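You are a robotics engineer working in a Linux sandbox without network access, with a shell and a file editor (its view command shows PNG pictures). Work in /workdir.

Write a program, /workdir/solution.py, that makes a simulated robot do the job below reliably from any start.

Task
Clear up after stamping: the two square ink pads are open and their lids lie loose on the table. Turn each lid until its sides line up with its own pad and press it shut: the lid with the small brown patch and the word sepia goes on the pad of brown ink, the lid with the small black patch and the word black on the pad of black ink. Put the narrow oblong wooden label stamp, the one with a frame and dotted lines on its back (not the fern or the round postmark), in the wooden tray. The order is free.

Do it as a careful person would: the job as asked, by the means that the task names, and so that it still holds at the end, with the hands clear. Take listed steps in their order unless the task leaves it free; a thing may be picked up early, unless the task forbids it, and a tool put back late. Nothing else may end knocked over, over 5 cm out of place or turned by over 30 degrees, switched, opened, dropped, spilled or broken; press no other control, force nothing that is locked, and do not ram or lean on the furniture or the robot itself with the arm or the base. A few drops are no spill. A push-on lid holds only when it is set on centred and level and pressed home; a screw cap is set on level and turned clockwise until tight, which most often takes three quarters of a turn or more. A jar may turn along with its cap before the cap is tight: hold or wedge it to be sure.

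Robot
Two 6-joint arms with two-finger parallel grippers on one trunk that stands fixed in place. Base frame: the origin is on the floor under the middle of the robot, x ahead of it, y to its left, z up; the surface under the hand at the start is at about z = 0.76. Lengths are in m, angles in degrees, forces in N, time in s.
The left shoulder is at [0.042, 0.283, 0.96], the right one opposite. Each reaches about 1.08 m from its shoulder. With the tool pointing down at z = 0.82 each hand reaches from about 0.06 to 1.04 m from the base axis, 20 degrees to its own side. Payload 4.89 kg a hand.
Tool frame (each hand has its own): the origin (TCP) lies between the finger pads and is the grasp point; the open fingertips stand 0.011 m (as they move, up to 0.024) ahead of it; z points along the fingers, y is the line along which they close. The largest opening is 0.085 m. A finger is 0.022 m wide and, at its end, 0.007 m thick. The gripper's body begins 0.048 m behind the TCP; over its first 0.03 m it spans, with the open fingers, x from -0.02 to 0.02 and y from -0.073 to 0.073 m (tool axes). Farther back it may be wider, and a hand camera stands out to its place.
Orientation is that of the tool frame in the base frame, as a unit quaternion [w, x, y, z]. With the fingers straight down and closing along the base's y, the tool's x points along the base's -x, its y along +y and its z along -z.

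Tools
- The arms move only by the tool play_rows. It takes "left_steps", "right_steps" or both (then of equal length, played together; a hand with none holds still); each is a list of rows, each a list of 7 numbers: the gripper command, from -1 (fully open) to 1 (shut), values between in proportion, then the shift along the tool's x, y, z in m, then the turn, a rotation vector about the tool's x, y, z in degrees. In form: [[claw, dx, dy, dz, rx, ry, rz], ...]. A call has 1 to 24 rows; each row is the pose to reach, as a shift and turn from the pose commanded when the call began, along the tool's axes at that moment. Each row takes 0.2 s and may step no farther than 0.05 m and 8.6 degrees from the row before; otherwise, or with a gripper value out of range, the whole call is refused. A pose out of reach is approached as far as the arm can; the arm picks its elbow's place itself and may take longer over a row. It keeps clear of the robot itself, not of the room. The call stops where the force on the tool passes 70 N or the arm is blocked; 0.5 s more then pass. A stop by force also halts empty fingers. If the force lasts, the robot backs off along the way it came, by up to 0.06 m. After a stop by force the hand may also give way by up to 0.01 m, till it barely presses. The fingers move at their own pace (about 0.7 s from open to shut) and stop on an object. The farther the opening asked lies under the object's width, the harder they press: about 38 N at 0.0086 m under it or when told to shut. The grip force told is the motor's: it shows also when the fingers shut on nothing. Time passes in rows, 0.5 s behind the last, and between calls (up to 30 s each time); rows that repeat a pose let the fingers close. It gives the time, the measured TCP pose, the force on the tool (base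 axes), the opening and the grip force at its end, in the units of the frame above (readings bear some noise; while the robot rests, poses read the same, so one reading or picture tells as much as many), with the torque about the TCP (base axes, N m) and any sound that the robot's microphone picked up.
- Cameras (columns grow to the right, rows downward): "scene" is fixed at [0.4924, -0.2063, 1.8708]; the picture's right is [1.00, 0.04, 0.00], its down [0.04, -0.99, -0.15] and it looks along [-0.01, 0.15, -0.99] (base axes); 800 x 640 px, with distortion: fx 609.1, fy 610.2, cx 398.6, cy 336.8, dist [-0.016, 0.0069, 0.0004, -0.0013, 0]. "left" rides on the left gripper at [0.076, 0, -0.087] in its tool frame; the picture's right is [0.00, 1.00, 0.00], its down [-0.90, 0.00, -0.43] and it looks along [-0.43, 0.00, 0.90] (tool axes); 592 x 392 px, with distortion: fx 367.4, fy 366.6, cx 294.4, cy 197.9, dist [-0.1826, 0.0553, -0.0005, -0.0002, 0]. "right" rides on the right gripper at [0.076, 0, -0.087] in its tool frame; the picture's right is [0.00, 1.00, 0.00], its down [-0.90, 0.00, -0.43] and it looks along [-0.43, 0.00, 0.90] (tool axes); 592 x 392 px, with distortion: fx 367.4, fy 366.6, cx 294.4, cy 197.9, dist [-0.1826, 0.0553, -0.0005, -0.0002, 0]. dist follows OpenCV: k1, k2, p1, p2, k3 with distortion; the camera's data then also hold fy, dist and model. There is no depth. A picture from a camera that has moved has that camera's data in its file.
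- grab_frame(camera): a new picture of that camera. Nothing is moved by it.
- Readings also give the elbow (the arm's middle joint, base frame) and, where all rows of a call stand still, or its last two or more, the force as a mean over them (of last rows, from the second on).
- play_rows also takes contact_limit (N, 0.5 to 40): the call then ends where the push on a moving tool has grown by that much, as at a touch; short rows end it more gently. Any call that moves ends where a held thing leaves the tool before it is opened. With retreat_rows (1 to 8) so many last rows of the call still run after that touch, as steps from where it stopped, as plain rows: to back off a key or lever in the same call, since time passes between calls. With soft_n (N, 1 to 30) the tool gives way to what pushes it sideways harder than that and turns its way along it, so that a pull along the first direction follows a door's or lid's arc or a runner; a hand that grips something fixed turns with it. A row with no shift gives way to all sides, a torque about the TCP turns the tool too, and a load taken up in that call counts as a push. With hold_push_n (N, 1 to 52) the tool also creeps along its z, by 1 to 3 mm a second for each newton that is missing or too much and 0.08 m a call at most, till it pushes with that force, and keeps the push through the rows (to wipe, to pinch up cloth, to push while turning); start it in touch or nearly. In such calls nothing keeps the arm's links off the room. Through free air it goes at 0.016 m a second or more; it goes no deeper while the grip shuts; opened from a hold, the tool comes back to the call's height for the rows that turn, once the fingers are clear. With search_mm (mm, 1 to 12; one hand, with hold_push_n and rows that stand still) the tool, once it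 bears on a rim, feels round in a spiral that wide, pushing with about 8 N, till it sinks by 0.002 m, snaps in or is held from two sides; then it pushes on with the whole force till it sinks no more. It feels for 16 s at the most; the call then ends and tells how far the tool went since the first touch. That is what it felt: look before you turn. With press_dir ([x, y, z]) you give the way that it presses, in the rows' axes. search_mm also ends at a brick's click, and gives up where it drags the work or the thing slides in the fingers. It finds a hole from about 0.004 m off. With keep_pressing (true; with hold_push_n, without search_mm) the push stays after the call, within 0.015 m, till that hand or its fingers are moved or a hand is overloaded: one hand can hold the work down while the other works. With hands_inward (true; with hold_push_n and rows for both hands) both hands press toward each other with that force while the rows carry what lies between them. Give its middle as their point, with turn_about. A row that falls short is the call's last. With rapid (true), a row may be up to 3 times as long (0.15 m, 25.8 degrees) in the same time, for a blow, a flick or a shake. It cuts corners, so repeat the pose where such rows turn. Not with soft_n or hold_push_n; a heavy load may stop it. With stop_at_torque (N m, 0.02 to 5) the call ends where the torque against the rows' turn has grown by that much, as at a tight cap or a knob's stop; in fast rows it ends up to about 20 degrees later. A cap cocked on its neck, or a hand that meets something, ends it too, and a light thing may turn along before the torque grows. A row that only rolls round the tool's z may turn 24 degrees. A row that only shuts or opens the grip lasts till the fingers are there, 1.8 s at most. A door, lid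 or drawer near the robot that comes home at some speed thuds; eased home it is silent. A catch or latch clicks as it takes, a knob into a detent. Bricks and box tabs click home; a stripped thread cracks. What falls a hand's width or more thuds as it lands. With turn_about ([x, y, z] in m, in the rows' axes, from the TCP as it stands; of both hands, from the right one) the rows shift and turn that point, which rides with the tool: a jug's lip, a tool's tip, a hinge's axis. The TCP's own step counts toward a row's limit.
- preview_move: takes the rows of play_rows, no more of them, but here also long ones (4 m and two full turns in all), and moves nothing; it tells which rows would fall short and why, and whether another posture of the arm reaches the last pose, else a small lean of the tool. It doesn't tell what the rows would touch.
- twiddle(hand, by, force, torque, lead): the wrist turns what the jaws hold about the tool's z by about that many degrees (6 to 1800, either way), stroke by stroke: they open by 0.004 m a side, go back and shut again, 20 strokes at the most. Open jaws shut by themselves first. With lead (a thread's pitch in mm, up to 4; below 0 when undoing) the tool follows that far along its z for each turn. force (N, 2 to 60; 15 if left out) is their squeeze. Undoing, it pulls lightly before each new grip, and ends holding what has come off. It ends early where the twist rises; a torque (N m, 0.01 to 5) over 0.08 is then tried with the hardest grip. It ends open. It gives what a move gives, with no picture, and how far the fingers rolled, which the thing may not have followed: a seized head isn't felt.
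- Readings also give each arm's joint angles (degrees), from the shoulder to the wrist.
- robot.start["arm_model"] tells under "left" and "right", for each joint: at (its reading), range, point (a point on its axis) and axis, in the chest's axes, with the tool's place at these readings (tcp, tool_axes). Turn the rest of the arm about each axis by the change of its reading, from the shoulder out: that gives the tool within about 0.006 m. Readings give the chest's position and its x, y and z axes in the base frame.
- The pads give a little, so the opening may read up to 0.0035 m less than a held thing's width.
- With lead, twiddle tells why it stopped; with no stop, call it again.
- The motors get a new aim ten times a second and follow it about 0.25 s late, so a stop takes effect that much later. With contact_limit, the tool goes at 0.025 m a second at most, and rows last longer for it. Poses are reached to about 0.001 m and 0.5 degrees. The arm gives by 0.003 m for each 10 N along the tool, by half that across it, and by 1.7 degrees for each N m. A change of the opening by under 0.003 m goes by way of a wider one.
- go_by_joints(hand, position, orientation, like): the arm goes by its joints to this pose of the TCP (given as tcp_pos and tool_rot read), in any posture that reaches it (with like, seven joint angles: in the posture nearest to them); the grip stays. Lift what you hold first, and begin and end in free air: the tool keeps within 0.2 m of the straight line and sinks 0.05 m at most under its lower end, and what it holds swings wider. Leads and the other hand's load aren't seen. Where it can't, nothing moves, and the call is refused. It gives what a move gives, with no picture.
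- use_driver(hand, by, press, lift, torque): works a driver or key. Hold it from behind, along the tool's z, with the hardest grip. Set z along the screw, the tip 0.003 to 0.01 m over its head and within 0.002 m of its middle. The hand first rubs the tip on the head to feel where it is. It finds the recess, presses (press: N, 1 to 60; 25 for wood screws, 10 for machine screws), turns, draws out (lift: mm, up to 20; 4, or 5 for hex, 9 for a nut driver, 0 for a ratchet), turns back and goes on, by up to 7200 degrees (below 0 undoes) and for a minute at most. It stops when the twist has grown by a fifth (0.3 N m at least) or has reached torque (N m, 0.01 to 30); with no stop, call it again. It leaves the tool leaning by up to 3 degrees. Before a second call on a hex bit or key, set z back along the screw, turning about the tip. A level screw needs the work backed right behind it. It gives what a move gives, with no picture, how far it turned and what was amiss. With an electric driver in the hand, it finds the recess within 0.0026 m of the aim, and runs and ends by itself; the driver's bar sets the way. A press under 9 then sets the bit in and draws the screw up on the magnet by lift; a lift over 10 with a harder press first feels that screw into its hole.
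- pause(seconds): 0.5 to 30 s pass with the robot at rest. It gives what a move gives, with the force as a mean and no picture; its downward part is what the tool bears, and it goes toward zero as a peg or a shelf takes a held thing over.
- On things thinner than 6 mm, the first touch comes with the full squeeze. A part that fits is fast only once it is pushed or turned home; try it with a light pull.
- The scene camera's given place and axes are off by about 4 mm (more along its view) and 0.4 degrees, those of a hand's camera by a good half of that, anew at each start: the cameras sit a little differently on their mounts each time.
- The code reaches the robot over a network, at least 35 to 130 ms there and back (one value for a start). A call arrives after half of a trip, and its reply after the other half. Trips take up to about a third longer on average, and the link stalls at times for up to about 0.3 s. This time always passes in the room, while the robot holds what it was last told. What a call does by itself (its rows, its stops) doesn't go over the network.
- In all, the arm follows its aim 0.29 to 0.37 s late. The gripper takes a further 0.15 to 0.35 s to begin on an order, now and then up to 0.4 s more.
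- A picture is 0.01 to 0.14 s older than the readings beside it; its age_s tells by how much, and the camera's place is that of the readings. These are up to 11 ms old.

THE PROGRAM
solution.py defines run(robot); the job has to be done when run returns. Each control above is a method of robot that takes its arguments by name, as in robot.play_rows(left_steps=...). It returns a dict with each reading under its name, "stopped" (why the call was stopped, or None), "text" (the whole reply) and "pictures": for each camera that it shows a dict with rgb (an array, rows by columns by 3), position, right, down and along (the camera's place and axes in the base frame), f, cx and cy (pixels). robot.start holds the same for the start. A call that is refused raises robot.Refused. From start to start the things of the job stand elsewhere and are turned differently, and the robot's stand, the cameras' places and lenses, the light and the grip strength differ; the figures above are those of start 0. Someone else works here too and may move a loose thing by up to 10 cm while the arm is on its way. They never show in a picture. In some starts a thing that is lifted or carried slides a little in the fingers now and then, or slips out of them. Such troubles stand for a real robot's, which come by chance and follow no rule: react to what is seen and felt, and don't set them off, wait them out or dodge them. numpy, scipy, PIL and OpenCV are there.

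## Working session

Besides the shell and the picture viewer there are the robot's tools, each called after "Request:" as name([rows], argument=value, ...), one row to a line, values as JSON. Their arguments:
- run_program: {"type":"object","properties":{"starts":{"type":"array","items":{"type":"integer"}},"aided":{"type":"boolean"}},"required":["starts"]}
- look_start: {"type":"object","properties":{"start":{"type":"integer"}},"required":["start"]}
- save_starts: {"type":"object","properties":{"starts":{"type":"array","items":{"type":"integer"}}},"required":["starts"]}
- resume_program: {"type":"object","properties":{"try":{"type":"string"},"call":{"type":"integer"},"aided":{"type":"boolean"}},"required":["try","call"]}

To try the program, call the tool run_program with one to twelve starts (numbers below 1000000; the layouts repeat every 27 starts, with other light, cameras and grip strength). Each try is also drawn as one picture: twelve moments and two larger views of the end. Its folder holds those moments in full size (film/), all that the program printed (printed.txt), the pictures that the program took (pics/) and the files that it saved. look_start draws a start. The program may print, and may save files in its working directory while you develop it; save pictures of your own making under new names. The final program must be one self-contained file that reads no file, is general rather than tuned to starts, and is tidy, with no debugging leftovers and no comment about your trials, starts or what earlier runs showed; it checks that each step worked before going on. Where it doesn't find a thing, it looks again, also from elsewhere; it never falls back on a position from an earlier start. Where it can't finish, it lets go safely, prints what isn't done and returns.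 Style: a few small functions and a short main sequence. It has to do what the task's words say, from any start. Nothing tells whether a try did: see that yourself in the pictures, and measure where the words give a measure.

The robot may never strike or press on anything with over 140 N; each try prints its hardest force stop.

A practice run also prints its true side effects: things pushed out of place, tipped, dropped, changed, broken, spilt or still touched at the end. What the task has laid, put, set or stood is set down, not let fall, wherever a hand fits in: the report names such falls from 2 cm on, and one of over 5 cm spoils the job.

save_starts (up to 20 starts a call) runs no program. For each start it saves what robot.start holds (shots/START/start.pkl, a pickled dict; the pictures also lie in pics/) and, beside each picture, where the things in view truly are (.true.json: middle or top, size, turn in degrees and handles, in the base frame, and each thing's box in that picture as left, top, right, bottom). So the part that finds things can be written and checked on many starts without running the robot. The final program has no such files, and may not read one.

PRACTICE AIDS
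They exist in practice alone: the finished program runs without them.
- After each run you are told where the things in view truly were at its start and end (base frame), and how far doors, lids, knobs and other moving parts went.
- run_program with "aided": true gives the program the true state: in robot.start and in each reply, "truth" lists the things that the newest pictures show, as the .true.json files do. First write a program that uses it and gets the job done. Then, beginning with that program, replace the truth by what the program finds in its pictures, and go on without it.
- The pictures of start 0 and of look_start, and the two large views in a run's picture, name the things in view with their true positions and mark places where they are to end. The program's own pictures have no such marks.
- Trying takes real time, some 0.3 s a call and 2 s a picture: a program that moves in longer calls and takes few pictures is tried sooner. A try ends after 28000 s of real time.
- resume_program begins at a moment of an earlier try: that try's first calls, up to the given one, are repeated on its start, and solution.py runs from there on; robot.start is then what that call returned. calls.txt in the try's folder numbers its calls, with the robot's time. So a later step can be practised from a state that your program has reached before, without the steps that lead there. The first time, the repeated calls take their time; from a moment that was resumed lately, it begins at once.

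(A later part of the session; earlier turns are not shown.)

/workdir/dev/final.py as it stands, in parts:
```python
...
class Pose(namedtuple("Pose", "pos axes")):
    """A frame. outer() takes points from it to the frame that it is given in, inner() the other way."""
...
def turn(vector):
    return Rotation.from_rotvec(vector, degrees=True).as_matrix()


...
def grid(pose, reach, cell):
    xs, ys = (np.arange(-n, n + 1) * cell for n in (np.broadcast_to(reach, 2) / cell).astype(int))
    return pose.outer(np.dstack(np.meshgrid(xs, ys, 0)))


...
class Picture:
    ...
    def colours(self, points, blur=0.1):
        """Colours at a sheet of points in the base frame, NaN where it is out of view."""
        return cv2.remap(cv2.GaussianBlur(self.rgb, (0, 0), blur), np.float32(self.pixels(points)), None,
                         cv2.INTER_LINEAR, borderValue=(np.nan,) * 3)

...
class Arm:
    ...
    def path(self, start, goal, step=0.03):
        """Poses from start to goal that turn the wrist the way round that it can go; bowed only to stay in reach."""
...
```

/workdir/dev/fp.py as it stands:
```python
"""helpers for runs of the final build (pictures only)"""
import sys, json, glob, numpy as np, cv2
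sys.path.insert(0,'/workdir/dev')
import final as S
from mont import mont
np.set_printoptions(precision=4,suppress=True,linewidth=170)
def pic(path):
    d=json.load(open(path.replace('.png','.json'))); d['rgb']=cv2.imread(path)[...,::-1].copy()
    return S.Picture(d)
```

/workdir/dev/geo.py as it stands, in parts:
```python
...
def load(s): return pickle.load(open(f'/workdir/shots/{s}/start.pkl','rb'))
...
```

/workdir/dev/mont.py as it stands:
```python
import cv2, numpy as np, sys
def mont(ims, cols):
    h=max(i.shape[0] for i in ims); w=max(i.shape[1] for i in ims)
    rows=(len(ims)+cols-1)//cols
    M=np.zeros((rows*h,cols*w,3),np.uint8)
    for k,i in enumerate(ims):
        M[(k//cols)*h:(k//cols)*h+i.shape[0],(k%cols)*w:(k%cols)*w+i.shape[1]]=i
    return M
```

Request:
run_program(starts=[143,144,145,146,147,148,149,150,151,152,153,154])

```text
start 143: the program ran to its end; ended at 413 s after 226 calls; force stops 0; side effects: none; picture: runs/027_start143/film.png
truly, at the start (base frame, m): label rubber stamp middle [0.421, 0.013, 0.772], turned -43.0 degrees; paper tray top [0.341, -0.35, 0.764], turned -8.0 degrees; ink pad middle [0.919, 0.168, 0.769], turned -92.0 degrees; ink pad middle [0.898, 0.038, 0.769], turned -85.0 degrees; heat tool power key middle [0.648, -0.33, 0.805], slid to -0.0 (shut 0.0, open 0.002); heat tool middle [0.656, -0.33, 0.782], turned 180.0 degrees; music paper slip middle [0.585, -0.14, 0.763]; pen cap middle [0.666, -0.06, 0.768], turned 87.0 degrees; mechanical pencil middle [0.649, -0.045, 0.768], turned -5.0 degrees; felt pen middle [0.602, -0.056, 0.77], turned 87.0 degrees; rose patterned paper middle [0.791, -0.082, 0.763]; clear ballpoint pen middle [0.773, -0.048, 0.766], turned 15.0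 degrees; dotted paper strip middle [0.669, 0.291, 0.763]; glue bottle middle [0.8, 0.007, 0.845], turned -90.0 degrees; bone folder middle [0.614, 0.015, 0.765], turned -155.0 degrees; ink pad lid middle [0.56, 0.15, 0.768], turned -55.0 degrees
truly, at the end (base frame, m): label rubber stamp middle [0.341, -0.353, 0.776], turned -99.0 degrees; paper tray top [0.341, -0.35, 0.764], turned -8.0 degrees; ink pad middle [0.92, 0.167, 0.769], turned -92.0 degrees; ink pad middle [0.898, 0.038, 0.769], turned -85.0 degrees; mug middle [0.6, -0.51, 0.807], turned 110.0 degrees; wooden tray middle [0.341, -0.35, 0.771], turned -8.0 degrees; heat tool power key middle [0.648, -0.33, 0.805], slid to -0.0 (shut 0.0, open 0.002); punch lever middle [0.569, 0.78, 0.834], turned to -0.0 degrees (shut 0.0, open 17.0); floral pocket blank middle [0.6, 0.635, 0.762]; heat tool middle [0.656, -0.33, 0.782], turned 180.0 degrees; lever tag punch middle [0.595, 0.78, 0.788], turned -90.0 degrees
truly, parts that move: heat tool power key slides from 0 (shut) to 2 (open) mm: -0 at the start, -0 to -0 on the way, -0 at the end; punch lever turns from 0 (shut) to 17 (open) degrees: -0 at the start, -0 to -0 on the way, -0 at the end

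start 144: the program ran to its end; ended at 332 s after 178 calls; force stops 0; side effects: none; picture: runs/027_start144/film.png
truly, at the start (base frame, m): label rubber stamp middle [0.256, -0.082, 0.772], turned -174.0 degrees; paper tray top [0.374, -0.306, 0.764], turned 146.0 degrees; ink pad middle [0.88, 0.216, 0.769], turned 92.0 degrees; ink pad middle [0.898, 0.088, 0.769], turned -85.0 degrees; ink pad lid middle [0.56, 0.2, 0.768], turned -55.0 degrees; dotted paper strip middle [0.669, 0.341, 0.763]; heat tool power key middle [0.648, -0.28, 0.805], slid to -0.0 (shut 0.0, open 0.002); ink pad lid middle [0.4, 0.17, 0.766], turned -125.0 degrees; heat tool middle [0.656, -0.28, 0.782], turned 180.0 degrees; catalogue page middle [0.741, 0.349, 0.763]; music paper slip middle [0.585, -0.09, 0.763]; scoring stylus middle [0.676, 0.131, 0.767], turned -167.0 degrees; wooden tray middle [0.374, -0.306, 0.771], turned 146.0 degrees; bone folder middle [0.614, 0.065, 0.765], turned -155.0 degrees; felt pen middle [0.602, -0.006, 0.77], turned 87.0 degrees; mug middle [0.6, -0.46, 0.807], turned 110.0 degrees
truly, at the end (base frame, m): label rubber stamp middle [0.375, -0.308, 0.776], turned -123.0 degrees; paper tray top [0.374, -0.306, 0.764], turned 146.0 degrees; ink pad middle [0.881, 0.216, 0.769], turned 92.0 degrees; ink pad middle [0.899, 0.088, 0.769], turned -85.0 degrees; mug middle [0.6, -0.46, 0.807], turned 110.0 degrees; wooden tray middle [0.374, -0.306, 0.771], turned 146.0 degrees; heat tool power key middle [0.648, -0.28, 0.805], slid to -0.0 (shut 0.0, open 0.002); floral pocket blank middle [0.6, 0.685, 0.762]; heat tool middle [0.656, -0.28, 0.782], turned 180.0 degrees
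truly, parts that move: heat tool power key slides from 0 (shut) to 2 (open) mm: -0 at the start, -0 to -0 on the way, -0 at the end; binder clip jaw turns from 0 (shut) to 30 (open) degrees: -0 at the start, -0 to -0 on the way, -0 at the end

start 145: the program ran to its end; ended at 384 s after 213 calls; force stops 0; side effects: none; picture: runs/027_start145/film.png
truly, at the start (base frame, m): label rubber stamp middle [0.221, 0.057, 0.772], turned -116.0 degrees; paper tray top [0.29, -0.326, 0.764], turned -174.0 degrees; ink pad middle [0.869, 0.218, 0.769], turned -92.0 degrees; ink pad middle [0.883, 0.098, 0.769], turned 73.0 degrees; dotted paper strip middle [0.619, 0.341, 0.763]; heat tool power key middle [0.598, -0.28, 0.805], slid to -0.0 (shut 0.0, open 0.002); catalogue page middle [0.691, 0.349, 0.763]; ink pad lid middle [0.51, 0.2, 0.768], turned -55.0 degrees; heat tool middle [0.606, -0.28, 0.782], turned 180.0 degrees; music paper slip middle [0.535, -0.09, 0.763]; scoring stylus middle [0.626, 0.131, 0.767], turned -167.0 degrees; felt pen middle [0.552, -0.006, 0.77], turned 87.0 degrees; glue stopper pin middle [0.737, 0.183, 0.771], turned -102.0 degrees; pen cap middle [0.616, -0.01, 0.768], turned 87.0 degrees; mechanical pencil middle [0.599, 0.005, 0.768], turned -5.0 degrees; bone folder middle [0.564, 0.065, 0.765], turned -155.0 degrees
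truly, at the end (base frame, m): label rubber stamp middle [0.286, -0.277, 0.776], turned -174.0 degrees; paper tray top [0.29, -0.326, 0.764], turned -174.0 degrees; ink pad middle [0.869, 0.217, 0.769], turned -92.0 degrees; ink pad middle [0.883, 0.097, 0.769], turned 73.0 degrees; mug middle [0.55, -0.46, 0.807], turned 110.0 degrees; heat tool power key middle [0.598, -0.28, 0.805], slid to -0.0 (shut 0.0, open 0.002); floral pocket blank middle [0.55, 0.685, 0.762]; punch lever middle [0.519, 0.83, 0.834], turned to -0.0 degrees (shut 0.0, open 17.0); wooden tray middle [0.29, -0.326, 0.771], turned -174.0 degrees; heat tool middle [0.606, -0.28, 0.782], turned 180.0 degrees; lever tag punch middle [0.545, 0.83, 0.788], turned -90.0 degrees; kraft tag middle [0.69, 0.675, 0.763]
truly, parts that move: heat tool power key slides from 0 (shut) to 2 (open) mm: -0 at the start, -0 to -0 on the way, -0 at the end; punch lever turns from 0 (shut) to 17 (open) degrees: -0 at the start, -0 to -0 on the way, -0 at the end

start 146: the program ran to its end; ended at 361 s after 185 calls; force stops 0; side effects: none; picture: runs/027_start146/film.png
truly, at the start (base frame, m): label rubber stamp middle [0.251, 0.02, 0.772], turned 26.0 degrees; paper tray top [0.379, -0.324, 0.765], turned 4.0 degrees; ink pad middle [0.846, 0.121, 0.769], turned -4.0 degrees; ink pad middle [0.844, 0.006, 0.769], turned 101.0 degrees; pen cap middle [0.616, -0.11, 0.768], turned 87.0 degrees; glue bottle middle [0.75, -0.043, 0.845], turned -90.0 degrees; heat tool power key middle [0.598, -0.38, 0.805], slid to -0.0 (shut 0.0, open 0.002); dotted paper strip middle [0.619, 0.241, 0.763]; music paper slip middle [0.535, -0.19, 0.763]; mechanical pencil middle [0.598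, -0.095, 0.768], turned -5.0 degrees; catalogue page middle [0.691, 0.249, 0.763]; rose patterned paper middle [0.741, -0.132, 0.763]; clear ballpoint pen middle [0.723, -0.098, 0.766], turned 15.0 degrees; felt pen middle [0.552, -0.106, 0.77], turned 87.0 degrees; heat tool middle [0.606, -0.38, 0.782], turned 180.0 degrees; small pearl button middle [0.771, -0.071, 0.763], turned -70.0 degrees
truly, at the end (base frame, m): label rubber stamp middle [0.383, -0.372, 0.778], turned 3.0 degrees; paper tray top [0.379, -0.324, 0.765], turned 4.0 degrees; ink pad middle [0.846, 0.12, 0.769], turned -4.0 degrees; ink pad middle [0.845, 0.006, 0.769], turned 101.0 degrees; punch lever middle [0.519, 0.73, 0.834], turned to -0.0 degrees (shut 0.0, open 17.0); heat tool power key middle [0.598, -0.38, 0.805], slid to -0.0 (shut 0.0, open 0.002); mug middle [0.55, -0.56, 0.807], turned 110.0 degrees; wooden tray middle [0.379, -0.324, 0.772], turned 4.0 degrees; floral pocket blank middle [0.55, 0.585, 0.762]; heat tool middle [0.606, -0.38, 0.782], turned 180.0 degrees; lever tag punch middle [0.545, 0.73, 0.788], turned -90.0 degrees; music paper slip middle [0.535, -0.19, 0.763]; kraft tag middle [0.69, 0.575, 0.763]
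truly, parts that move: heat tool power key slides from 0 (shut) to 2 (open) mm: -0 at the start, -0 to -0 on the way, -0 at the end; punch lever turns from 0 (shut) to 17 (open) degrees: -0 at the start, -0 to -0 on the way, -0 at the end

start 147: the program ran to its end; ended at 333 s after 180 calls; force stops 0; side effects: none; picture: runs/027_start147/film.png
truly, at the start (base frame, m): label rubber stamp middle [0.253, -0.263, 0.772], turned 129.0 degrees; paper tray top [0.416, -0.439, 0.764], turned -9.0 degrees; ink pad middle [0.884, 0.116, 0.769], turned -66.0 degrees; ink pad middle [0.898, -0.012, 0.769], turned -85.0 degrees; heat tool power key middle [0.648, -0.38, 0.805], slid to -0.0 (shut 0.0, open 0.002); heat tool middle [0.656, -0.38, 0.782], turned 180.0 degrees; music paper slip middle [0.585, -0.19, 0.763]; wooden tray middle [0.416, -0.439, 0.771], turned -9.0 degrees; mug middle [0.6, -0.56, 0.807], turned 110.0 degrees; ink pad lid middle [0.56, 0.1, 0.768], turned -55.0 degrees; felt pen middle [0.602, -0.106, 0.77], turned 87.0 degrees; dotted paper strip middle [0.669, 0.241, 0.763]; pen cap middle [0.666, -0.11, 0.768], turned 87.0 degrees; mechanical pencil middle [0.648, -0.095, 0.768], turned -5.0 degrees; catalogue page middle [0.741, 0.249, 0.763]; scoring stylus middle [0.676, 0.031, 0.767], turned -167.0 degrees
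truly, at the end (base frame, m): label rubber stamp middle [0.418, -0.439, 0.776], turned 171.0 degrees; paper tray top [0.416, -0.439, 0.764], turned -9.0 degrees; ink pad middle [0.884, 0.116, 0.769], turned -66.0 degrees; ink pad middle [0.897, -0.012, 0.769], turned -85.0 degrees; wooden tray middle [0.416, -0.439, 0.771], turned -9.0 degrees; punch lever middle [0.569, 0.73, 0.834], turned to -0.0 degrees (shut 0.0, open 17.0); heat tool power key middle [0.648, -0.38, 0.805], slid to -0.0 (shut 0.0, open 0.002); mug middle [0.6, -0.56, 0.807], turned 110.0 degrees; floral pocket blank middle [0.6, 0.585, 0.762]; heat tool middle [0.656, -0.38, 0.782], turned 180.0 degrees; lever tag punch middle [0.595, 0.73, 0.788], turned -90.0 degrees; music paper slip middle [0.585, -0.19, 0.763]
truly, parts that move: heat tool power key slides from 0 (shut) to 2 (open) mm: -0 at the start, -0 to -0 on the way, -0 at the end; punch lever turns from 0 (shut) to 17 (open) degrees: -0 at the start, -0 to -0 on the way, -0 at the end; binder clip jaw turns from 0 (shut) to 30 (open) degrees: -0 at the start, -0 to -0 on the way, -0 at the end

start 148: the program ran to its end; ended at 477 s after 261 calls; force stops 0; side effects: none; picture: runs/027_start148/film.png
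truly, at the start (base frame, m): label rubber stamp middle [0.289, 0.047, 0.772], turned 77.0 degrees; paper tray top [0.358, -0.229, 0.765], turned 80.0 degrees; ink pad middle [0.879, 0.103, 0.769], turned 156.0 degrees; ink pad middle [0.898, -0.012, 0.769], turned -85.0 degrees; heat tool power key middle [0.648, -0.38, 0.805], slid to -0.0 (shut 0.0, open 0.002); heat tool middle [0.656, -0.38, 0.782], turned 180.0 degrees; ink pad lid middle [0.56, 0.1, 0.768], turned -55.0 degrees; dotted paper strip middle [0.669, 0.241, 0.763]; ink pad lid middle [0.4, 0.07, 0.766], turned -125.0 degrees; music paper slip middle [0.585, -0.19, 0.763]; pen cap middle [0.666, -0.11, 0.768], turned 87.0 degrees; rose patterned paper middle [0.791, -0.132, 0.763]; catalogue page middle [0.741, 0.249, 0.763]; clear ballpoint pen middle [0.773, -0.098, 0.766], turned 15.0 degrees; scoring stylus middle [0.676, 0.031, 0.767], turned -167.0 degrees; mechanical pencil middle [0.648, -0.095, 0.768], turned -5.0 degrees
truly, at the end (base frame, m): label rubber stamp middle [0.365, -0.231, 0.778], turned 171.0 degrees; paper tray top [0.358, -0.229, 0.765], turned 80.0 degrees; ink pad middle [0.877, 0.103, 0.769], turned 154.0 degrees; ink pad middle [0.898, -0.014, 0.769], turned -85.0 degrees; punch lever middle [0.569, 0.73, 0.834], turned to -0.0 degrees (shut 0.0, open 17.0); heat tool power key middle [0.648, -0.38, 0.805], slid to -0.0 (shut 0.0, open 0.002); mug middle [0.6, -0.56, 0.807], turned 110.0 degrees; floral pocket blank middle [0.6, 0.585, 0.762]; heat tool middle [0.656, -0.38, 0.782], turned 180.0 degrees; wooden tray middle [0.358, -0.229, 0.772], turned 80.0 degrees; lever tag punch middle [0.595, 0.73, 0.788], turned -90.0 degrees; music paper slip middle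 [0.585, -0.19, 0.763]
truly, parts that move: heat tool power key slides from 0 (shut) to 2 (open) mm: -0 at the start, -0 to -0 on the way, -0 at the end; punch lever turns from 0 (shut) to 17 (open) degrees: -0 at the start, -0 to -0 on the way, -0 at the end

start 149: the program ran to its end; ended at 426 s after 236 calls; force stops 0; side effects: none; picture: runs/027_start149/film.png
truly, at the start (base frame, m): label rubber stamp middle [0.21, -0.022, 0.772], turned -31.0 degrees; paper tray top [0.319, -0.258, 0.764], turned 101.0 degrees; ink pad middle [0.837, 0.193, 0.769], turned 64.0 degrees; ink pad middle [0.848, 0.088, 0.769], turned -85.0 degrees; dotted paper strip middle [0.619, 0.341, 0.763]; catalogue page middle [0.691, 0.349, 0.763]; heat tool power key middle [0.598, -0.28, 0.805], slid to -0.0 (shut 0.0, open 0.002); ink pad lid middle [0.51, 0.2, 0.768], turned -55.0 degrees; heat tool middle [0.606, -0.28, 0.782], turned 180.0 degrees; scoring stylus middle [0.626, 0.131, 0.767], turned -167.0 degrees; glue stopper pin middle [0.737, 0.183, 0.771], turned -102.0 degrees; music paper slip middle [0.535, -0.09, 0.763]; pen cap middle [0.616, -0.01, 0.768], turned 87.0 degrees; felt pen middle [0.552, -0.006, 0.77], turned 87.0 degrees; bone folder middle [0.564, 0.065, 0.765], turned -155.0 degrees; glue bottle middle [0.75, 0.057, 0.845], turned -90.0 degrees
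truly, at the end (base frame, m): label rubber stamp middle [0.325, -0.26, 0.776], turned -168.0 degrees; paper tray top [0.319, -0.258, 0.764], turned 101.0 degrees; ink pad middle [0.838, 0.193, 0.769], turned 64.0 degrees; ink pad middle [0.85, 0.088, 0.769], turned -85.0 degrees; mug middle [0.55, -0.46, 0.807], turned 110.0 degrees; heat tool power key middle [0.598, -0.28, 0.805], slid to -0.0 (shut 0.0, open 0.002); floral pocket blank middle [0.55, 0.685, 0.762]; punch lever middle [0.519, 0.83, 0.834], turned to -0.0 degrees (shut 0.0, open 17.0); heat tool middle [0.606, -0.28, 0.782], turned 180.0 degrees; wooden tray middle [0.319, -0.258, 0.771], turned 101.0 degrees; lever tag punch middle [0.545, 0.83, 0.788], turned -90.0 degrees; kraft tag middle [0.69, 0.675, 0.763]
truly, parts that move: heat tool power key slides from 0 (shut) to 2 (open) mm: -0 at the start, -0 to -0 on the way, -0 at the end; punch lever turns from 0 (shut) to 17 (open) degrees: -0 at the start, -0 to -0 on the way, -0 at the end

start 150: the program ran to its end; ended at 362 s after 183 calls; force stops 0; side effects: none; picture: runs/027_start150/film.png
truly, at the start (base frame, m): label rubber stamp middle [0.272, -0.048, 0.772], turned 147.0 degrees; paper tray top [0.367, -0.279, 0.764], turned -117.0 degrees; ink pad middle [0.919, 0.168, 0.769], turned -92.0 degrees; ink pad middle [0.906, 0.066, 0.769], turned -82.0 degrees; catalogue page middle [0.74, 0.299, 0.763]; dotted paper strip middle [0.669, 0.291, 0.763]; glue stopper pin middle [0.787, 0.133, 0.771], turned -102.0 degrees; kraft trade card middle [0.904, 0.267, 0.763]; ink pad lid middle [0.56, 0.15, 0.768], turned -55.0 degrees; music paper slip middle [0.585, -0.14, 0.763]; scoring stylus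 middle [0.676, 0.081, 0.767], turned -167.0 degrees; heat tool power key middle [0.648, -0.33, 0.805], slid to -0.0 (shut 0.0, open 0.002); felt pen middle [0.602, -0.056, 0.77], turned 87.0 degrees; paper hinge middle [0.94, 0.4, 0.763]; mechanical pencil middle [0.649, -0.044, 0.768], turned -5.0 degrees; pen cap middle [0.666, -0.06, 0.768], turned 87.0 degrees
truly, at the end (base frame, m): label rubber stamp middle [0.365, -0.277, 0.776], turned 64.0 degrees; paper tray top [0.367, -0.279, 0.764], turned -118.0 degrees; ink pad middle [0.919, 0.167, 0.769], turned -91.0 degrees; ink pad middle [0.906, 0.066, 0.769], turned -82.0 degrees; mug middle [0.6, -0.51, 0.807], turned 110.0 degrees; punch lever middle [0.569, 0.78, 0.834], turned to -0.0 degrees (shut 0.0, open 17.0); heat tool power key middle [0.648, -0.33, 0.805], slid to -0.0 (shut 0.0, open 0.002); wooden tray middle [0.367, -0.279, 0.771], turned -118.0 degrees; floral pocket blank middle [0.6, 0.635, 0.762]; heat tool middle [0.656, -0.33, 0.782], turned 180.0 degrees; lever tag punch middle [0.595, 0.78, 0.788], turned -90.0 degrees
truly, parts that move: heat tool power key slides from 0 (shut) to 2 (open) mm: -0 at the start, -0 to -0 on the way, -0 at the end; punch lever turns from 0 (shut) to 17 (open) degrees: -0 at the start, -0 to -0 on the way, -0 at the end

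start 151: the program ran to its end; ended at 407 s after 215 calls; force stops 0; side effects: none; picture: runs/027_start151/film.png
truly, at the start (base frame, m): label rubber stamp middle [0.332, -0.008, 0.772], turned -127.0 degrees; paper tray top [0.363, -0.186, 0.764], turned 99.0 degrees; ink pad middle [0.919, 0.218, 0.769], turned -92.0 degrees; ink pad middle [0.907, 0.104, 0.769], turned 58.0 degrees; music paper slip middle [0.585, -0.09, 0.763]; felt pen middle [0.602, -0.006, 0.77], turned 87.0 degrees; dotted paper strip middle [0.669, 0.341, 0.763]; ink pad lid middle [0.56, 0.2, 0.768], turned -55.0 degrees; mechanical pencil middle [0.649, 0.005, 0.768], turned -5.0 degrees; pen cap middle [0.666, -0.01, 0.768], turned 87.0 degrees; heat tool power key middle [0.648, -0.28, 0.805], slid to -0.0 (shut 0.0, open 0.002); catalogue page middle [0.741, 0.349, 0.763]; bone folder middle [0.614, 0.065, 0.765], turned -155.0 degrees; scoring stylus middle [0.676, 0.131, 0.767], turned -167.0 degrees; heat tool middle [0.656, -0.28, 0.782], turned 180.0 degrees; wooden tray middle [0.363, -0.186, 0.771], turned 99.0 degrees
truly, at the end (base frame, m): label rubber stamp middle [0.363, -0.185, 0.776], turned -171.0 degrees; paper tray top [0.363, -0.186, 0.764], turned 99.0 degrees; ink pad middle [0.918, 0.218, 0.769], turned -92.0 degrees; ink pad middle [0.907, 0.104, 0.769], turned 58.0 degrees; mug middle [0.6, -0.46, 0.807], turned 110.0 degrees; heat tool power key middle [0.648, -0.28, 0.805], slid to -0.0 (shut 0.0, open 0.002); punch lever middle [0.569, 0.83, 0.834], turned to -0.0 degrees (shut 0.0, open 17.0); floral pocket blank middle [0.6, 0.685, 0.762]; heat tool middle [0.656, -0.28, 0.782], turned 180.0 degrees; wooden tray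 middle [0.363, -0.186, 0.771], turned 99.0 degrees
truly, parts that move: heat tool power key slides from 0 (shut) to 2 (open) mm: -0 at the start, -0 to -0 on the way, -0 at the end; punch lever turns from 0 (shut) to 17 (open) degrees: -0 at the start, -0 to -0 on the way, -0 at the end

start 152: the program ran to its end; ended at 417 s after 234 calls; force stops 0; side effects: none; picture: runs/027_start152/film.png
truly, at the start (base frame, m): label rubber stamp middle [0.234, -0.014, 0.772], turned -85.0 degrees; paper tray top [0.292, -0.263, 0.764], turned 174.0 degrees; ink pad middle [0.831, 0.265, 0.769], turned 116.0 degrees; ink pad middle [0.861, 0.155, 0.769], turned -179.0 degrees; heat tool power key middle [0.598, -0.23, 0.805], slid to -0.0 (shut 0.0, open 0.002); catalogue page middle [0.691, 0.399, 0.763]; dotted paper strip middle [0.619, 0.391, 0.763]; heat tool middle [0.606, -0.23, 0.782], turned 180.0 degrees; glue stopper pin middle [0.737, 0.233, 0.771], turned -102.0 degrees; kraft trade card middle [0.854, 0.367, 0.763]; music paper slip middle [0.535, -0.04, 0.763]; ink pad lid middle [0.51, 0.25, 0.768], turned -55.0 degrees; scoring stylus middle [0.626, 0.181, 0.767], turned -167.0 degrees; paper hinge middle [0.89, 0.5, 0.763]; binder clip jaw middle [0.848, 0.578, 0.772], turned to -0.0 degrees (shut 0.0, open 30.0); pen cap middle [0.616, 0.04, 0.768], turned 87.0 degrees
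truly, at the end (base frame, m): label rubber stamp middle [0.292, -0.265, 0.776], turned -96.0 degrees; paper tray top [0.292, -0.263, 0.764], turned 174.0 degrees; ink pad middle [0.831, 0.264, 0.769], turned 116.0 degrees; ink pad middle [0.861, 0.155, 0.769], turned -179.0 degrees; mug middle [0.55, -0.41, 0.807], turned 110.0 degrees; heat tool power key middle [0.598, -0.23, 0.805], slid to -0.0 (shut 0.0, open 0.002); floral pocket blank middle [0.55, 0.735, 0.762]; wooden tray middle [0.292, -0.263, 0.771], turned 174.0 degrees; heat tool middle [0.606, -0.23, 0.782], turned 180.0 degrees; punch lever middle [0.519, 0.88, 0.834], turned to -0.0 degrees (shut 0.0, open 17.0); dotted paper strip middle [0.619, 0.391, 0.763]
truly, parts that move: heat tool power key slides from 0 (shut) to 2 (open) mm: -0 at the start, -0 to -0 on the way, -0 at the end; binder clip jaw turns from 0 (shut) to 30 (open) degrees: -0 at the start, -0 to -0 on the way, -0 at the end; punch lever turns from 0 (shut) to 17 (open) degrees: -0 at the start, -0 to -0 on the way, -0 at the end

start 153: the program ran to its end; ended at 346 s after 188 calls; force stops 0; side effects: none; picture: runs/027_start153/film.png
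truly, at the start (base frame, m): label rubber stamp middle [0.217, 0.121, 0.772], turned 95.0 degrees; paper tray top [0.373, -0.375, 0.764], turned 10.0 degrees; ink pad middle [0.829, 0.104, 0.769], turned 62.0 degrees; ink pad middle [0.884, -0.004, 0.769], turned 178.0 degrees; dotted paper strip middle [0.619, 0.241, 0.763]; catalogue page middle [0.691, 0.249, 0.763]; glue stopper pin middle [0.737, 0.083, 0.771], turned -102.0 degrees; ink pad lid middle [0.51, 0.1, 0.768], turned -55.0 degrees; music paper slip middle [0.535, -0.19, 0.763]; scoring stylus middle [0.626, 0.031, 0.767], turned -167.0 degrees; felt pen middle [0.552, -0.106, 0.77], turned 87.0 degrees; kraft trade card middle [0.854, 0.217, 0.763]; mechanical pencil middle [0.598, -0.095, 0.768], turned -5.0 degrees; pen cap middle [0.616, -0.11, 0.768], turned 87.0 degrees; heat tool power key middle [0.598, -0.38, 0.805], slid to -0.0 (shut 0.0, open 0.002); glue bottle middle [0.75, -0.043, 0.845], turned -90.0 degrees
truly, at the end (base frame, m): label rubber stamp middle [0.376, -0.375, 0.776], turned -81.0 degrees; paper tray top [0.373, -0.375, 0.764], turned 10.0 degrees; ink pad middle [0.829, 0.103, 0.769], turned 62.0 degrees; ink pad middle [0.883, -0.005, 0.769], turned 178.0 degrees; heat tool power key middle [0.598, -0.38, 0.805], slid to -0.0 (shut 0.0, open 0.002); wooden tray middle [0.373, -0.375, 0.771], turned 10.0 degrees; mug middle [0.55, -0.56, 0.807], turned 110.0 degrees; heat tool middle [0.606, -0.38, 0.782], turned 180.0 degrees; floral pocket blank middle [0.55, 0.585, 0.762]; lever tag punch middle [0.545, 0.73, 0.788], turned -90.0 degrees; music paper slip middle [0.535, -0.19, 0.763]; kraft tag middle [0.69, 0.575, 0.763]
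truly, parts that move: heat tool power key slides from 0 (shut) to 2 (open) mm: -0 at the start, -0 to -0 on the way, -0 at the end

start 154: the program ran to its end; ended at 336 s after 179 calls; force stops 0; side effects: none; picture: runs/027_start154/film.png
truly, at the start (base frame, m): label rubber stamp middle [0.227, 0.098, 0.772], turned -32.0 degrees; paper tray top [0.327, -0.143, 0.764], turned -172.0 degrees; ink pad middle [0.869, 0.168, 0.769], turned -92.0 degrees; ink pad middle [0.868, 0.047, 0.769], turned 12.0 degrees; catalogue page middle [0.691, 0.299, 0.763]; dotted paper strip middle [0.619, 0.291, 0.763]; felt pen middle [0.552, -0.056, 0.77], turned 87.0 degrees; mechanical pencil middle [0.599, -0.045, 0.768], turned -5.0 degrees; pen cap middle [0.616, -0.06, 0.768], turned 87.0 degrees; music paper slip middle [0.535, -0.14, 0.763]; bone folder middle [0.564, 0.015, 0.765], turned -155.0 degrees; kraft trade card middle [0.854, 0.267, 0.763]; glue bottle middle [0.75, 0.007, 0.845], turned -90.0 degrees; binder clip jaw middle [0.848, 0.478, 0.772], turned to -0.0 degrees (shut 0.0, open 30.0); binder clip middle [0.853, 0.481, 0.768], turned -152.0 degrees; paper hinge middle [0.89, 0.4, 0.763]
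truly, at the end (base frame, m): label rubber stamp middle [0.329, -0.145, 0.776], turned -81.0 degrees; paper tray top [0.327, -0.143, 0.764], turned -172.0 degrees; ink pad middle [0.869, 0.168, 0.769], turned -92.0 degrees; ink pad middle [0.868, 0.046, 0.769], turned 12.0 degrees; mug middle [0.55, -0.51, 0.807], turned 110.0 degrees; heat tool power key middle [0.598, -0.33, 0.805], slid to -0.0 (shut 0.0, open 0.002); punch lever middle [0.519, 0.78, 0.834], turned to -0.0 degrees (shut 0.0, open 17.0); floral pocket blank middle [0.55, 0.635, 0.762]; heat tool middle [0.606, -0.33, 0.782], turned 180.0 degrees; lever tag punch middle [0.545, 0.78, 0.788], turned -90.0 degrees; kraft tag middle [0.69, 0.625, 0.763]; music paper slip middle [0.535, -0.14, 0.763]
truly, parts that move: binder clip jaw turns from 0 (shut) to 30 (open) degrees: -0 at the start, -0 to -0 on the way, -0 at the end; heat tool power key slides from 0 (shut) to 2 (open) mm: -0 at the start, -0 to -0 on the way, -0 at the end; punch lever turns from 0 (shut) to 17 (open) degrees: -0 at the start, -0 to -0 on the way, -0 at the end
```

```bash
cd /workdir; sed -n 300,500p solution.py
```

```text
def heights(picture, other, points, cell):
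    """Heights over the table by stereo. The rows of points run from the first camera toward the other."""
    images = [view.colours(points) for view in (picture, other)]
    seen = cv2.erode(np.uint8(np.isfinite(images[0] + images[1]).all(2)), np.ones((9, 9)))
    images = [np.uint8(15.9 * np.sqrt(np.nan_to_num(image))) for image in images]
    textured = cv2.morphologyEx(images[0], cv2.MORPH_GRADIENT, np.ones((5, 5))).max(2) > 12
    matcher = cv2.StereoSGBM_create(minDisparity=-4, numDisparities=48, blockSize=5, P1=600, P2=3600, preFilterCap=31,
                                    disp12MaxDiff=1, uniquenessRatio=10, speckleWindowSize=80, speckleRange=1,
                                    mode=cv2.STEREO_SGBM_MODE_HH)
    shift = matcher.compute(*images) / 16 * cell
    height = (picture.camera.pos[2] - TABLE) * shift / (distance(picture.camera.pos, other.camera.pos) + shift)
    return np.where(seen & textured & (shift > -4 * cell), height, np.nan)


def raised_points(before, picture, after, centre, cell=0.0012):
    """Points that stand over the table as seen both with the picture before and the one after."""
    points = grid(Pose(centre, turn(heading(after.camera.pos - before.camera.pos) * UP)), (0.3, 0.26), cell)
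    ahead, behind = heights(picture, after, points, cell), heights(picture, before, points[:, ::-1], cell)[:, ::-1]
    height = np.where(abs(ahead - behind) < 0.008, (ahead + behind) / 2, np.nan)
    height -= np.nanmedian(height) - 0.001
    raised = cv2.erode(np.uint8(height > 0.007), np.ones((3, 3))) > 0
    share = height[raised][:, None] / (picture.camera.pos[2] - TABLE)
    return points[raised] + share * (picture.camera.pos - points[raised])


# The arm

class Arm:
    def __init__(self, robot, side):
        self.robot, self.side, self.zone = robot, side, ZONES[side]
        self.base = np.array(robot.start["chest position"]) + robot.start["arm_model"][side]["point"][0]
        self.claw, self.held, self.snapped, self.mount_error, self.last_seen = -1.0, 0.0, False, np.zeros(6), {}
        self.bumps = np.zeros((0, 3))  # where the fingers have met something
        self.barred = [(self.base, 0.215), (self.base * (1, -1, 1), 0.31), LAMP_CORNER]  # the wrist keeps out of these
        self.read(robot.start)

    def read(self, reply):
        axes = Rotation.from_quat(np.roll(reply[self.side + "_tool_rot"], -1)).as_matrix()
        self.pose, self.gap = Pose(np.array(reply[self.side + "_tcp_pos"]), axes), reply[self.side + "_finger_gap"]
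        self.snapped |= "snap" in str(reply.get("heard"))

    def posture(self, pose):
        """How far the arm is stretched, its swing about its base and the roll of its wrist."""
        wrist = pose.outer(WRIST) - self.base
        swing = heading(wrist) + np.sign(self.base[1]) * np.degrees(np.arcsin(min(1, 0.134 / np.hypot(*wrist[:2]))))
        ahead, aside, _ = turn(swing * UP).T
        link = np.cross(pose.axes[:, 2], aside)
        forearm_end = wrist - 0.1 * link / np.linalg.norm(link)
        return np.hypot(forearm_end @ ahead, forearm_end[2]), swing, heading(-link @ pose.axes)

    def reaches(self, pose, leeway=0.0):
        span, _, roll = self.posture(pose)
        return (0.17 - leeway < span < 0.803 + leeway and abs(roll) < 168 + 1000 * leeway
                and all(distance(pose.outer(WRIST), centre) > radius - leeway for centre, radius in self.barred))

    def coordinates(self, pose):
        _, swing, roll = self.posture(pose)
        angles = Rotation.from_matrix(pose.axes @ DOWNWARD).as_euler("ZYX", degrees=True)
        angles[0] += 360 * np.round((swing + roll - angles[0]) / 360)
        return np.r_[pose.pos, angles]

    def path(self, start, goal, step=0.03):
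        """Poses from start to goal that turn the wrist the way round that it can go; bowed only to stay in reach."""
        first, last = self.coordinates(start), self.coordinates(goal)
        outward = np.r_[turn(heading(start.pos + goal.pos - 2 * self.base) * UP)[:, 0], 0, 0, 0]
        for bow in (0, -0.04, 0.04, -0.08, 0.08, -0.15, 0.15, 0):
            length = np.linalg.norm(goal.pos - start.pos) + 3 * abs(bow)
            shares = np.linspace(0, 1, int(max(length / step, abs(last - first)[3:].sum() / 7)) + 2)[1:, None]
            rows = first + shares * (last - first) + bow * np.sin(np.pi * shares) * outward
            turns = Rotation.from_euler("ZYX", rows[:, 3:], degrees=True).as_matrix() @ DOWNWARD
            poses = list(map(Pose, rows[:, :3], turns))
            if all(self.reaches(pose, 0.006) for pose in poses):
                break
        return poses

    def play(self, poses, **options):
        """Go through the poses and return why the arm was stopped, if it was."""
        steps = [self.pose.inverse() * pose for pose in poses]
        rows = [[self.claw, *step.pos.tolist(), *Rotation.from_matrix(step.axes).as_rotvec(degrees=True).tolist()]
                for step in steps]
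        try:
            reply = self.robot.play_rows(**{self.side + "_steps": rows}, **options)
        except self.robot.Refused as refusal:
            raise Trouble(f"a move was refused: {refusal}") from refusal
        self.read(reply)
        lost = "left the tool" in str(reply["stopped"])
        if self.held and (lost or self.gap < self.held - 0.006):
            self.held = 0.0
            raise Trouble("it slipped out of the fingers")
        return None if lost else reply["stopped"]

    def move(self, *goals, tolerance=0.006):
        for goal in goals:
            for _ in range(5):
                poses = self.path(self.pose, goal) + [goal]
                stopped = self.play(poses[:24])
                require(not stopped, f"the arm was stopped: {stopped}")
                miss = np.linalg.norm(self.pose.pos - goal.pos) if len(poses) <= 24 else np.inf
                if miss < tolerance:
                    break
            if miss > max(0.01, tolerance):
                self.barred.append((goal.outer(WRIST), 0.08))
                raise Trouble("the arm could not get there")

    def feel(self, goal, force):
        """Move a short way gently, and tell whether a touch ended it."""
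        way = [Pose(pos, goal.axes) for pos in np.linspace(self.pose.pos, goal.pos, 13)[1:]]
        return bool(self.play(way + [goal], contact_limit=force))

    def grip(self, opening):
        self.claw, self.held = 1 - 2 * opening / OPEN, 0.0
        self.play([self.pose] * 2)

    def look(self):
        picture = Picture(self.robot.grab_frame(camera=self.side)["pictures"][self.side], self.pose.outer(CAMERA))
        picture.camera = picture.camera.nudged(self.mount_error)
        return picture


# Looking

def aim(axes, target, height, pitch=22):
    """The tool pose that has the camera so high over the target and sees it so many degrees off the tool's axis."""
    ray = axes @ turn([0, -pitch, 0])[:, 2]
    return Pose(target + height * ray / ray[2] - axes @ CAMERA, axes)


def viewpoints(arm, targets, height):
    """Tool poses within reach, all turned alike, that look down on the targets most steeply."""
    roll = arm.posture(arm.pose)[2]

    def cost(option):
        return abs(option[1] + 22) + 0.1 * abs(arm.posture(aim(tool_axes(*option), targets[0], height))[2] - roll)

    for option in sorted(itertools.product(range(-180, 180, 15), range(-50, 21, 10)), key=cost):
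        poses = [aim(tool_axes(*option), target, height) for target in targets]
        if all(map(arm.reaches, poses)):
            return poses
    raise Trouble("the camera cannot be brought over the place")


def spot(arm, kind, ink, place, radius=0.25):
    """Look down on a place and return the thing's pose if it lies near."""
    arm.move(*viewpoints(arm, [np.r_[place[:2], TABLE]], 0.4), tolerance=0.12)
    return locate(arm.look(), kind, ink, place, radius)


def places(arm, kind, ink):
    """Where to look: where the thing was last, where the scene camera suggests, then all over the arm's zone."""
    if (kind.name, ink) in arm.last_seen:
        yield arm.last_seen[kind.name, ink].pos
    (low, high), middle = arm.zone, arm.zone.mean(0)
    scene = Picture(arm.robot.grab_frame(camera="scene")["pictures"]["scene"])
    guesses = (pose.pos for _, pose in matches(scene, kind, middle, distance(low, middle)))
    yield from itertools.islice((at for at in guesses if np.all((low < at[:2]) & (at[:2] < high))), 3)
    spots = itertools.product(*(np.arange(a + 0.1, b, 0.2) for a, b in zip(low, high)))
    yield from sorted(map(np.array, spots), key=lambda at: distance(at, middle))


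def find(arm, kind, ink=None):
    for place in places(arm, kind, ink):
        pose = spot(arm, kind, ink, place)
        if pose and distance(pose.pos, place) > 0.06:
            pose = spot(arm, kind, ink, pose.pos)
        if pose:
            arm.last_seen[kind.name, ink] = pose
            return pose
    raise Trouble(f"the {kind.name} was not found")


def inspect_rubber(arm, rubber):
    """How and where a tumbled stamp lies, told by its rubber as seen from two sides, or None if this is no rubber."""
    views = []
    for pose in viewpoints(arm, rubber.outer([(0, -0.06, 0), (0, 0.06, 0)]), 0.36):
        arm.move(pose, tolerance=0.03)
        views.append(rubber_patch(arm.look(), rubber.pos) or (rubber, 0, 0))
    poses, lengths, widths = zip(*views)
    if max(widths) < 0.005 or distance(poses[0].pos, poses[1].pos) > 0.02:
        return None
    kind = UPTURNED if min(widths) > 0.022 else ON_SIDE if max(lengths) > 0.039 else ON_END
    axes = rubber.axes @ turn(180 * (widths[0] > widths[1]) * UP)  # y is the side from which more rubber shows
    middle = (poses[0].pos + poses[1].pos) / 2 - (0 if kind is UPTURNED else 0.013) * axes[:, 1]
    return kind, Pose(np.r_[middle[:2], TABLE + 0.003 + kind.size[2]], axes)


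def find_tumbled(arm):
    """How and where the stamp lies if it leans or has tumbled over near where the hand left it, else None."""
    last = arm.last_seen.get((STAMP.name, None))
    if not last or spot(arm, STAMP, None, last.pos):
        return None
    picture = arm.look()
    _, guess = next(matches(picture, LEANING, last.pos, 0.12), (0, last))
    leaning = locate(picture, LEANING, None, last.pos, 0.12) or spot(arm, LEANING, None, guess.pos, 0.06)
    patch = rubber_patch(picture, last.pos)
    return (LEANING, leaning) if leaning else patch and inspect_rubber(arm, patch[0])


def calibrate(arm, lid):
    """Find how the hand's camera sits on its mount by looking at one lid from several sides."""
```

```bash
cd /workdir; for d in runs/027_start*; do echo "$d: $(cat $d/printed.txt | head -5)"; done; cd dev; cat lastpics.py; python lastpics.py 027
```

```text
runs/027_start143: 
runs/027_start144: 
runs/027_start145: 
runs/027_start146: 
runs/027_start147: 
runs/027_start148: 
runs/027_start149: 
runs/027_start150: 
runs/027_start151: 
runs/027_start152: 
runs/027_start153: 
runs/027_start154: 
from fp import *
ims=[]
for r in sorted(glob.glob(f'/workdir/runs/{sys.argv[1]}*')):
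    p=pic(sorted(glob.glob(r+'/pics/*_left.png'))[-1]); a=p.camera.axes[:,2]; c=p.camera.pos+a*(S.TABLE-p.camera.pos[2])/a[2]
    im=np.nan_to_num(p.colours(S.grid(S.Pose(np.r_[c[:2]+(0,0.02),0.775],S.turn(-90*S.UP)),(0.16,0.085),0.0008)))[::-1,:,::-1].astype(np.uint8).copy()
    out=[]
    for k,(m,pose) in zip(range(2),S.matches(p,S.LID,c,0.2,0.008)):
        f=S.fit(p,S.LID,pose,S.SLIDE_AND_RISE) or S.fit(p,S.LID,pose,S.FREE)
        if f: out.append(f'{S.ink_of(p,S.LID,f)} {f.pos[0]:.3f} {f.pos[1]:.3f} {f.pos[2]:.3f} {S.heading(f.axes[:,0])%90:.0f}')
    print(r[14:],sorted(out)); cv2.putText(im,r[14:],(3,14),0,0.5,(0,255,255),1); ims.append(im)
cv2.imwrite('m0.png',mont(ims,4))
027_start143 ['black 0.923 0.166 0.785 88', 'brown 0.902 0.037 0.784 4']
027_start144 ['black 0.878 0.221 0.777 2', 'brown 0.895 0.094 0.776 4']
027_start145 ['black 0.870 0.218 0.780 88', 'brown 0.884 0.098 0.780 73']
027_start146 ['black 0.849 0.117 0.786 86', 'brown 0.847 0.003 0.786 11']
027_start147 ['black 0.887 0.114 0.782 24', 'brown 0.900 -0.014 0.782 5']
027_start148 ['black 0.879 0.102 0.781 66', 'brown 0.899 -0.013 0.779 5']
027_start149 ['black 0.839 0.194 0.784 64', 'brown 0.851 0.090 0.784 5']
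027_start150 ['black 0.921 0.161 0.782 88', 'brown 0.909 0.060 0.782 8']
027_start151 ['black 0.917 0.220 0.780 88', 'brown 0.905 0.106 0.780 58']
027_start152 ['black 0.833 0.264 0.781 26', 'brown 0.864 0.155 0.781 1']
027_start153 ['black 0.831 0.100 0.790 62', 'brown 0.884 -0.007 0.790 88']
027_start154 ['black 0.870 0.164 0.782 89', 'brown 0.870 0.042 0.782 12']
```

View /workdir/dev/m0.png

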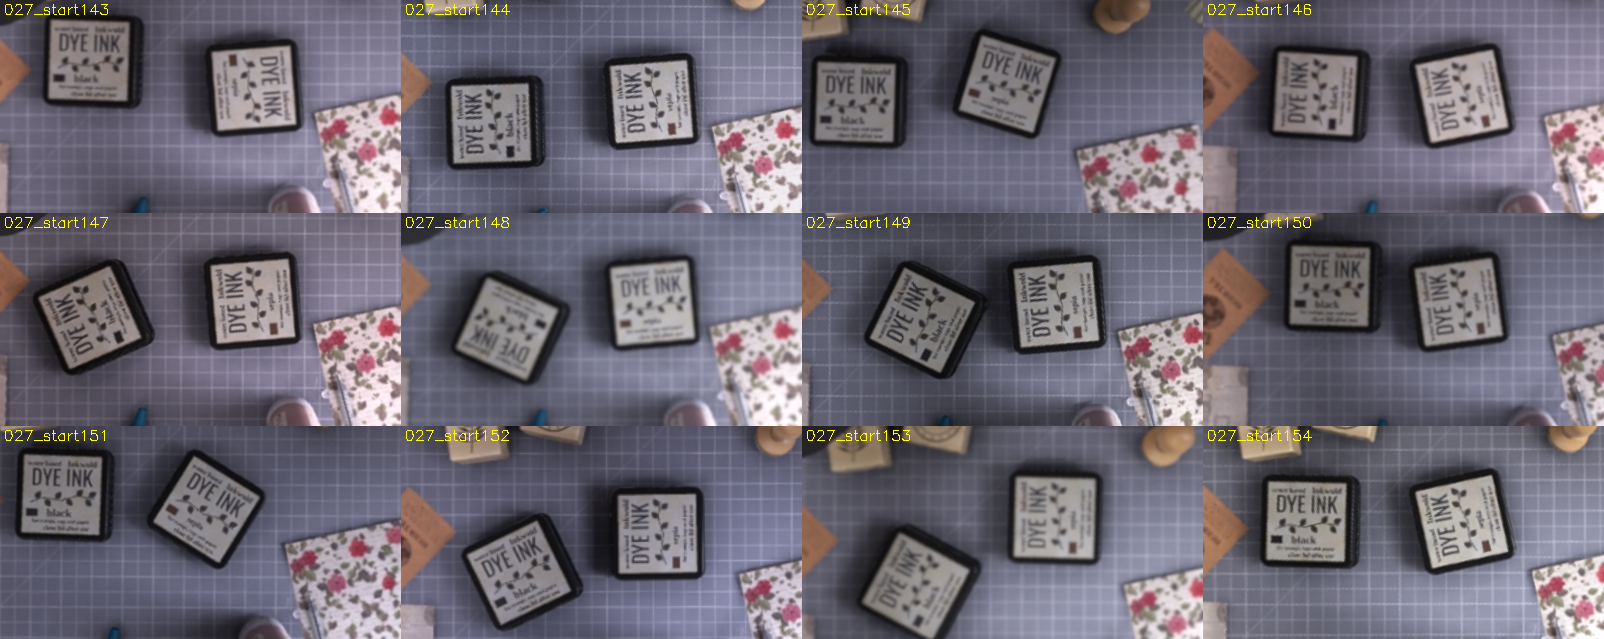

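```bash
cd /workdir; ls runs/027_start148; cat runs/027_start148/calls.txt | awk '{print}' | head -5; ls runs/027_start148/pics | tr '\n' ' '; cat dev/fp.py
```

```text
calls.txt
film
film.png
pics
printed.txt
solution.py
1 1.1 s play_rows
2 2.8 s play_rows
3 6.3 s play_rows
4 7.4 s play_rows
5 10.1 s play_rows
000_left.json 000_left.png 000_right.json 000_right.png 000_scene.json 000_scene.png 009_scene.json 009_scene.png 011_right.json 011_right.png 012_scene.json 012_scene.png 015_right.json 015_right.png 018_right.json 018_right.png 020_right.json 020_right.png 022_right.json 022_right.png 024_right.json 024_right.png 027_right.json 027_right.png 029_right.json 029_right.png 031_right.json 031_right.png 033_right.json 033_right.png 038_right.json 038_right.png 045_right.json 045_right.png 047_right.json 047_right.png 050_right.json 050_right.png 053_right.json 053_right.png 056_right.json 056_right.png 058_right.json 058_right.png 060_right.json 060_right.png 062_right.json 062_right.png 065_right.json 065_right.png 067_right.json 067_right.png 069_right.json 069_right.png 074_right.json 074_right.png 092_right.json 092_right.png 094_right.json 094_right.png 100_scene.json 100_scene.png 102_left.json 102_left.png 105_left.json 105_left.png 107_left.json 107_left.png 109_left.json 109_left.png 112_left.json 112_left.png 114_left.json 114_left.png 116_left.json 116_left.png 119_left.json 119_left.png 121_left.json 121_left.png 123_left.json 123_left.png 124_scene.json 124_scene.png 126_left.json 126_left.png 128_left.json 128_left.png 130_left.json 130_left.png 133_left.json 133_left.png 135_left.json 135_left.png 137_left.json 137_left.png 139_left.json 139_left.png 141_left.json 141_left.png 143_left.json 143_left.png 145_left.json 145_left.png 151_left.json 151_left.png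 162_left.json 162_left.png 165_left.json 165_left.png 175_left.json 175_left.png 176_scene.json 176_scene.png 178_left.json 178_left.png 179_scene.json 179_scene.png 181_left.json 181_left.png 186_left.json 186_left.png 188_left.json 188_left.png 190_left.json 190_left.png 192_left.json 192_left.png 194_left.json 194_left.png 196_left.json 196_left.png 198_left.json 198_left.png 200_left.json 200_left.png 202_left.json 202_left.png 204_left.json 204_left.png 206_left.json 206_left.png 209_left.json 209_left.png 214_left.json 214_left.png 230_left.json 230_left.png 231_left.json 231_left.png 233_left.json 233_left.png 235_left.json 235_left.png 237_left.json 237_left.png 239_left.json 239_left.png 244_left.json 244_left.png 254_left.json 254_left.png 255_left.json 255_left.png 258_left.json 258_left.png 260_left.json 260_left.png 262_left.json 262_left.png 264_left.json 264_left.png 268_left.json 268_left.png 279_left.json 279_left.png 282_left.json 282_left.png 291_left.json 291_left.png """helpers for runs of the final build (pictures only)"""
import sys, json, glob, numpy as np, cv2
sys.path.insert(0,'/workdir/dev')
import final as S
from mont import mont
np.set_printoptions(precision=4,suppress=True,linewidth=170)
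def pic(path):
    d=json.load(open(path.replace('.png','.json'))); d['rgb']=cv2.imread(path)[...,::-1].copy()
    return S.Picture(d)
```

```bash
cd /workdir/dev; cat > timeline.py <<'E'
from fp import *
import os
for r in sorted(glob.glob(f'/workdir/runs/{sys.argv[1]}*')):
    s=''; 
    for f in sorted(glob.glob(r+'/pics/*.json')):
        n,cam=os.path.basename(f)[:-5].split('_'); d=json.load(open(f)); h=d['position'][2]-S.TABLE
        if n=='000': continue
        c='S' if cam=='scene' else 's' if abs(h-0.46)<0.012 else 'o' if abs(h-0.4)<0.015 else f'[{int(n)}]' if h<0.22 else 'c'
        s+=c.upper() if cam=='right' and c!='s' else c
        if cam=='right' and c=='s': s=s[:-1]+'r'
    print(r[14:],s)
E
python timeline.py 027
cat > inks.py <<'E'
from fp import *
ims=[]
for r in sorted(glob.glob(f'/workdir/runs/{sys.argv[1]}*')):
    p=pic(r+'/pics/000_scene.png'); q=pic(sorted(glob.glob(r+'/pics/*_left.png'))[-1]); a=q.camera.axes[:,2]; c=q.camera.pos+a*(S.TABLE-q.camera.pos[2])/a[2]
    im=np.nan_to_num(p.colours(S.grid(S.Pose(np.r_[c[:2]+(0,0.04),0.775],S.turn(-90*S.UP)),(0.16,0.085),0.0012)))[::-1,:,::-1]
    im=(255*(im/255)**0.6).astype(np.uint8).copy()
    cv2.putText(im,r[14:],(3,14),0,0.5,(0,255,255),1); ims.append(im)
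cv2.imwrite('m1.png',mont(ims,4))
E
python inks.py 027
```

```text
027_start143 SOSOrrrrrrrrrr[43]OOSooccccccccoSosssssssss[126][136][139]oSooSossssssssssss[189]oossssssssssss[234][245][247]o
027_start144 SOSOrrrrrrrr[38]OOSoccccccccoSosssssssss[118][129][131]oSoSossssssssssss[179][191][193]o
027_start145 SOSOrrrrrrrrrr[43]OOOOrrrrrrrrr[83]OOSoccccccccoSosssssssss[159][169][171]oSoSossssssssssss[217][228][230]o
027_start146 SOSOrrrrrrrrrr[43]OOSooccccccccoSosssssssss[126][136][139]oSoSossssssssssss[187][199][202]o
027_start147 SOSOrrrrrrrr[37]OOSoccccccccoSosssssssss[117][129][132]oSoSossssssssssss[180][192][194]o
027_start148 SOSOrrrrrrrr[38]OOOOrrrrrrr[74]OOSoccccccccoSosssssssss[151][162][165]oSoSossssssssssss[214]oossss[244]oossss[268][279][282]o
027_start149 SOSOrrrrrrrr[37]OOOrrrrrrr[70]OOSooccccccccoSosssssssss[148][158][161]oSoSossssssssssss[208][220]oossss[241][251][253]o
027_start150 SOSOrrrrrrrr[40]OOSooccccccccoSosssssssss[125][135][137]oSoSossssssssssss[186][198][200]o
027_start151 SOSOrrrrrr[33]OOSooccccccccoSosssssssss[116][127][129]oSoSossssssssssss[176]oossssssssssss[220][231][233]o
027_start152 SOSOrrrrrrrr[38]OOOOrrrrrrr[73]OOSooccccccccoSosssssssss[151]oossss[180][190][192]oSoSossssssssssss[237][249][252]o
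027_start153 SOSOrrrrrrrrrrrr[46]OOSoccccccccoSoosssssssss[130][140][143]oSoSossssssssssss[190][202][205]o
027_start154 SOSOrrrrrrrr[37]OOSooccccccccoSosssssssss[119][129][132]oSoSossssssssssss[179][191][193]o
```

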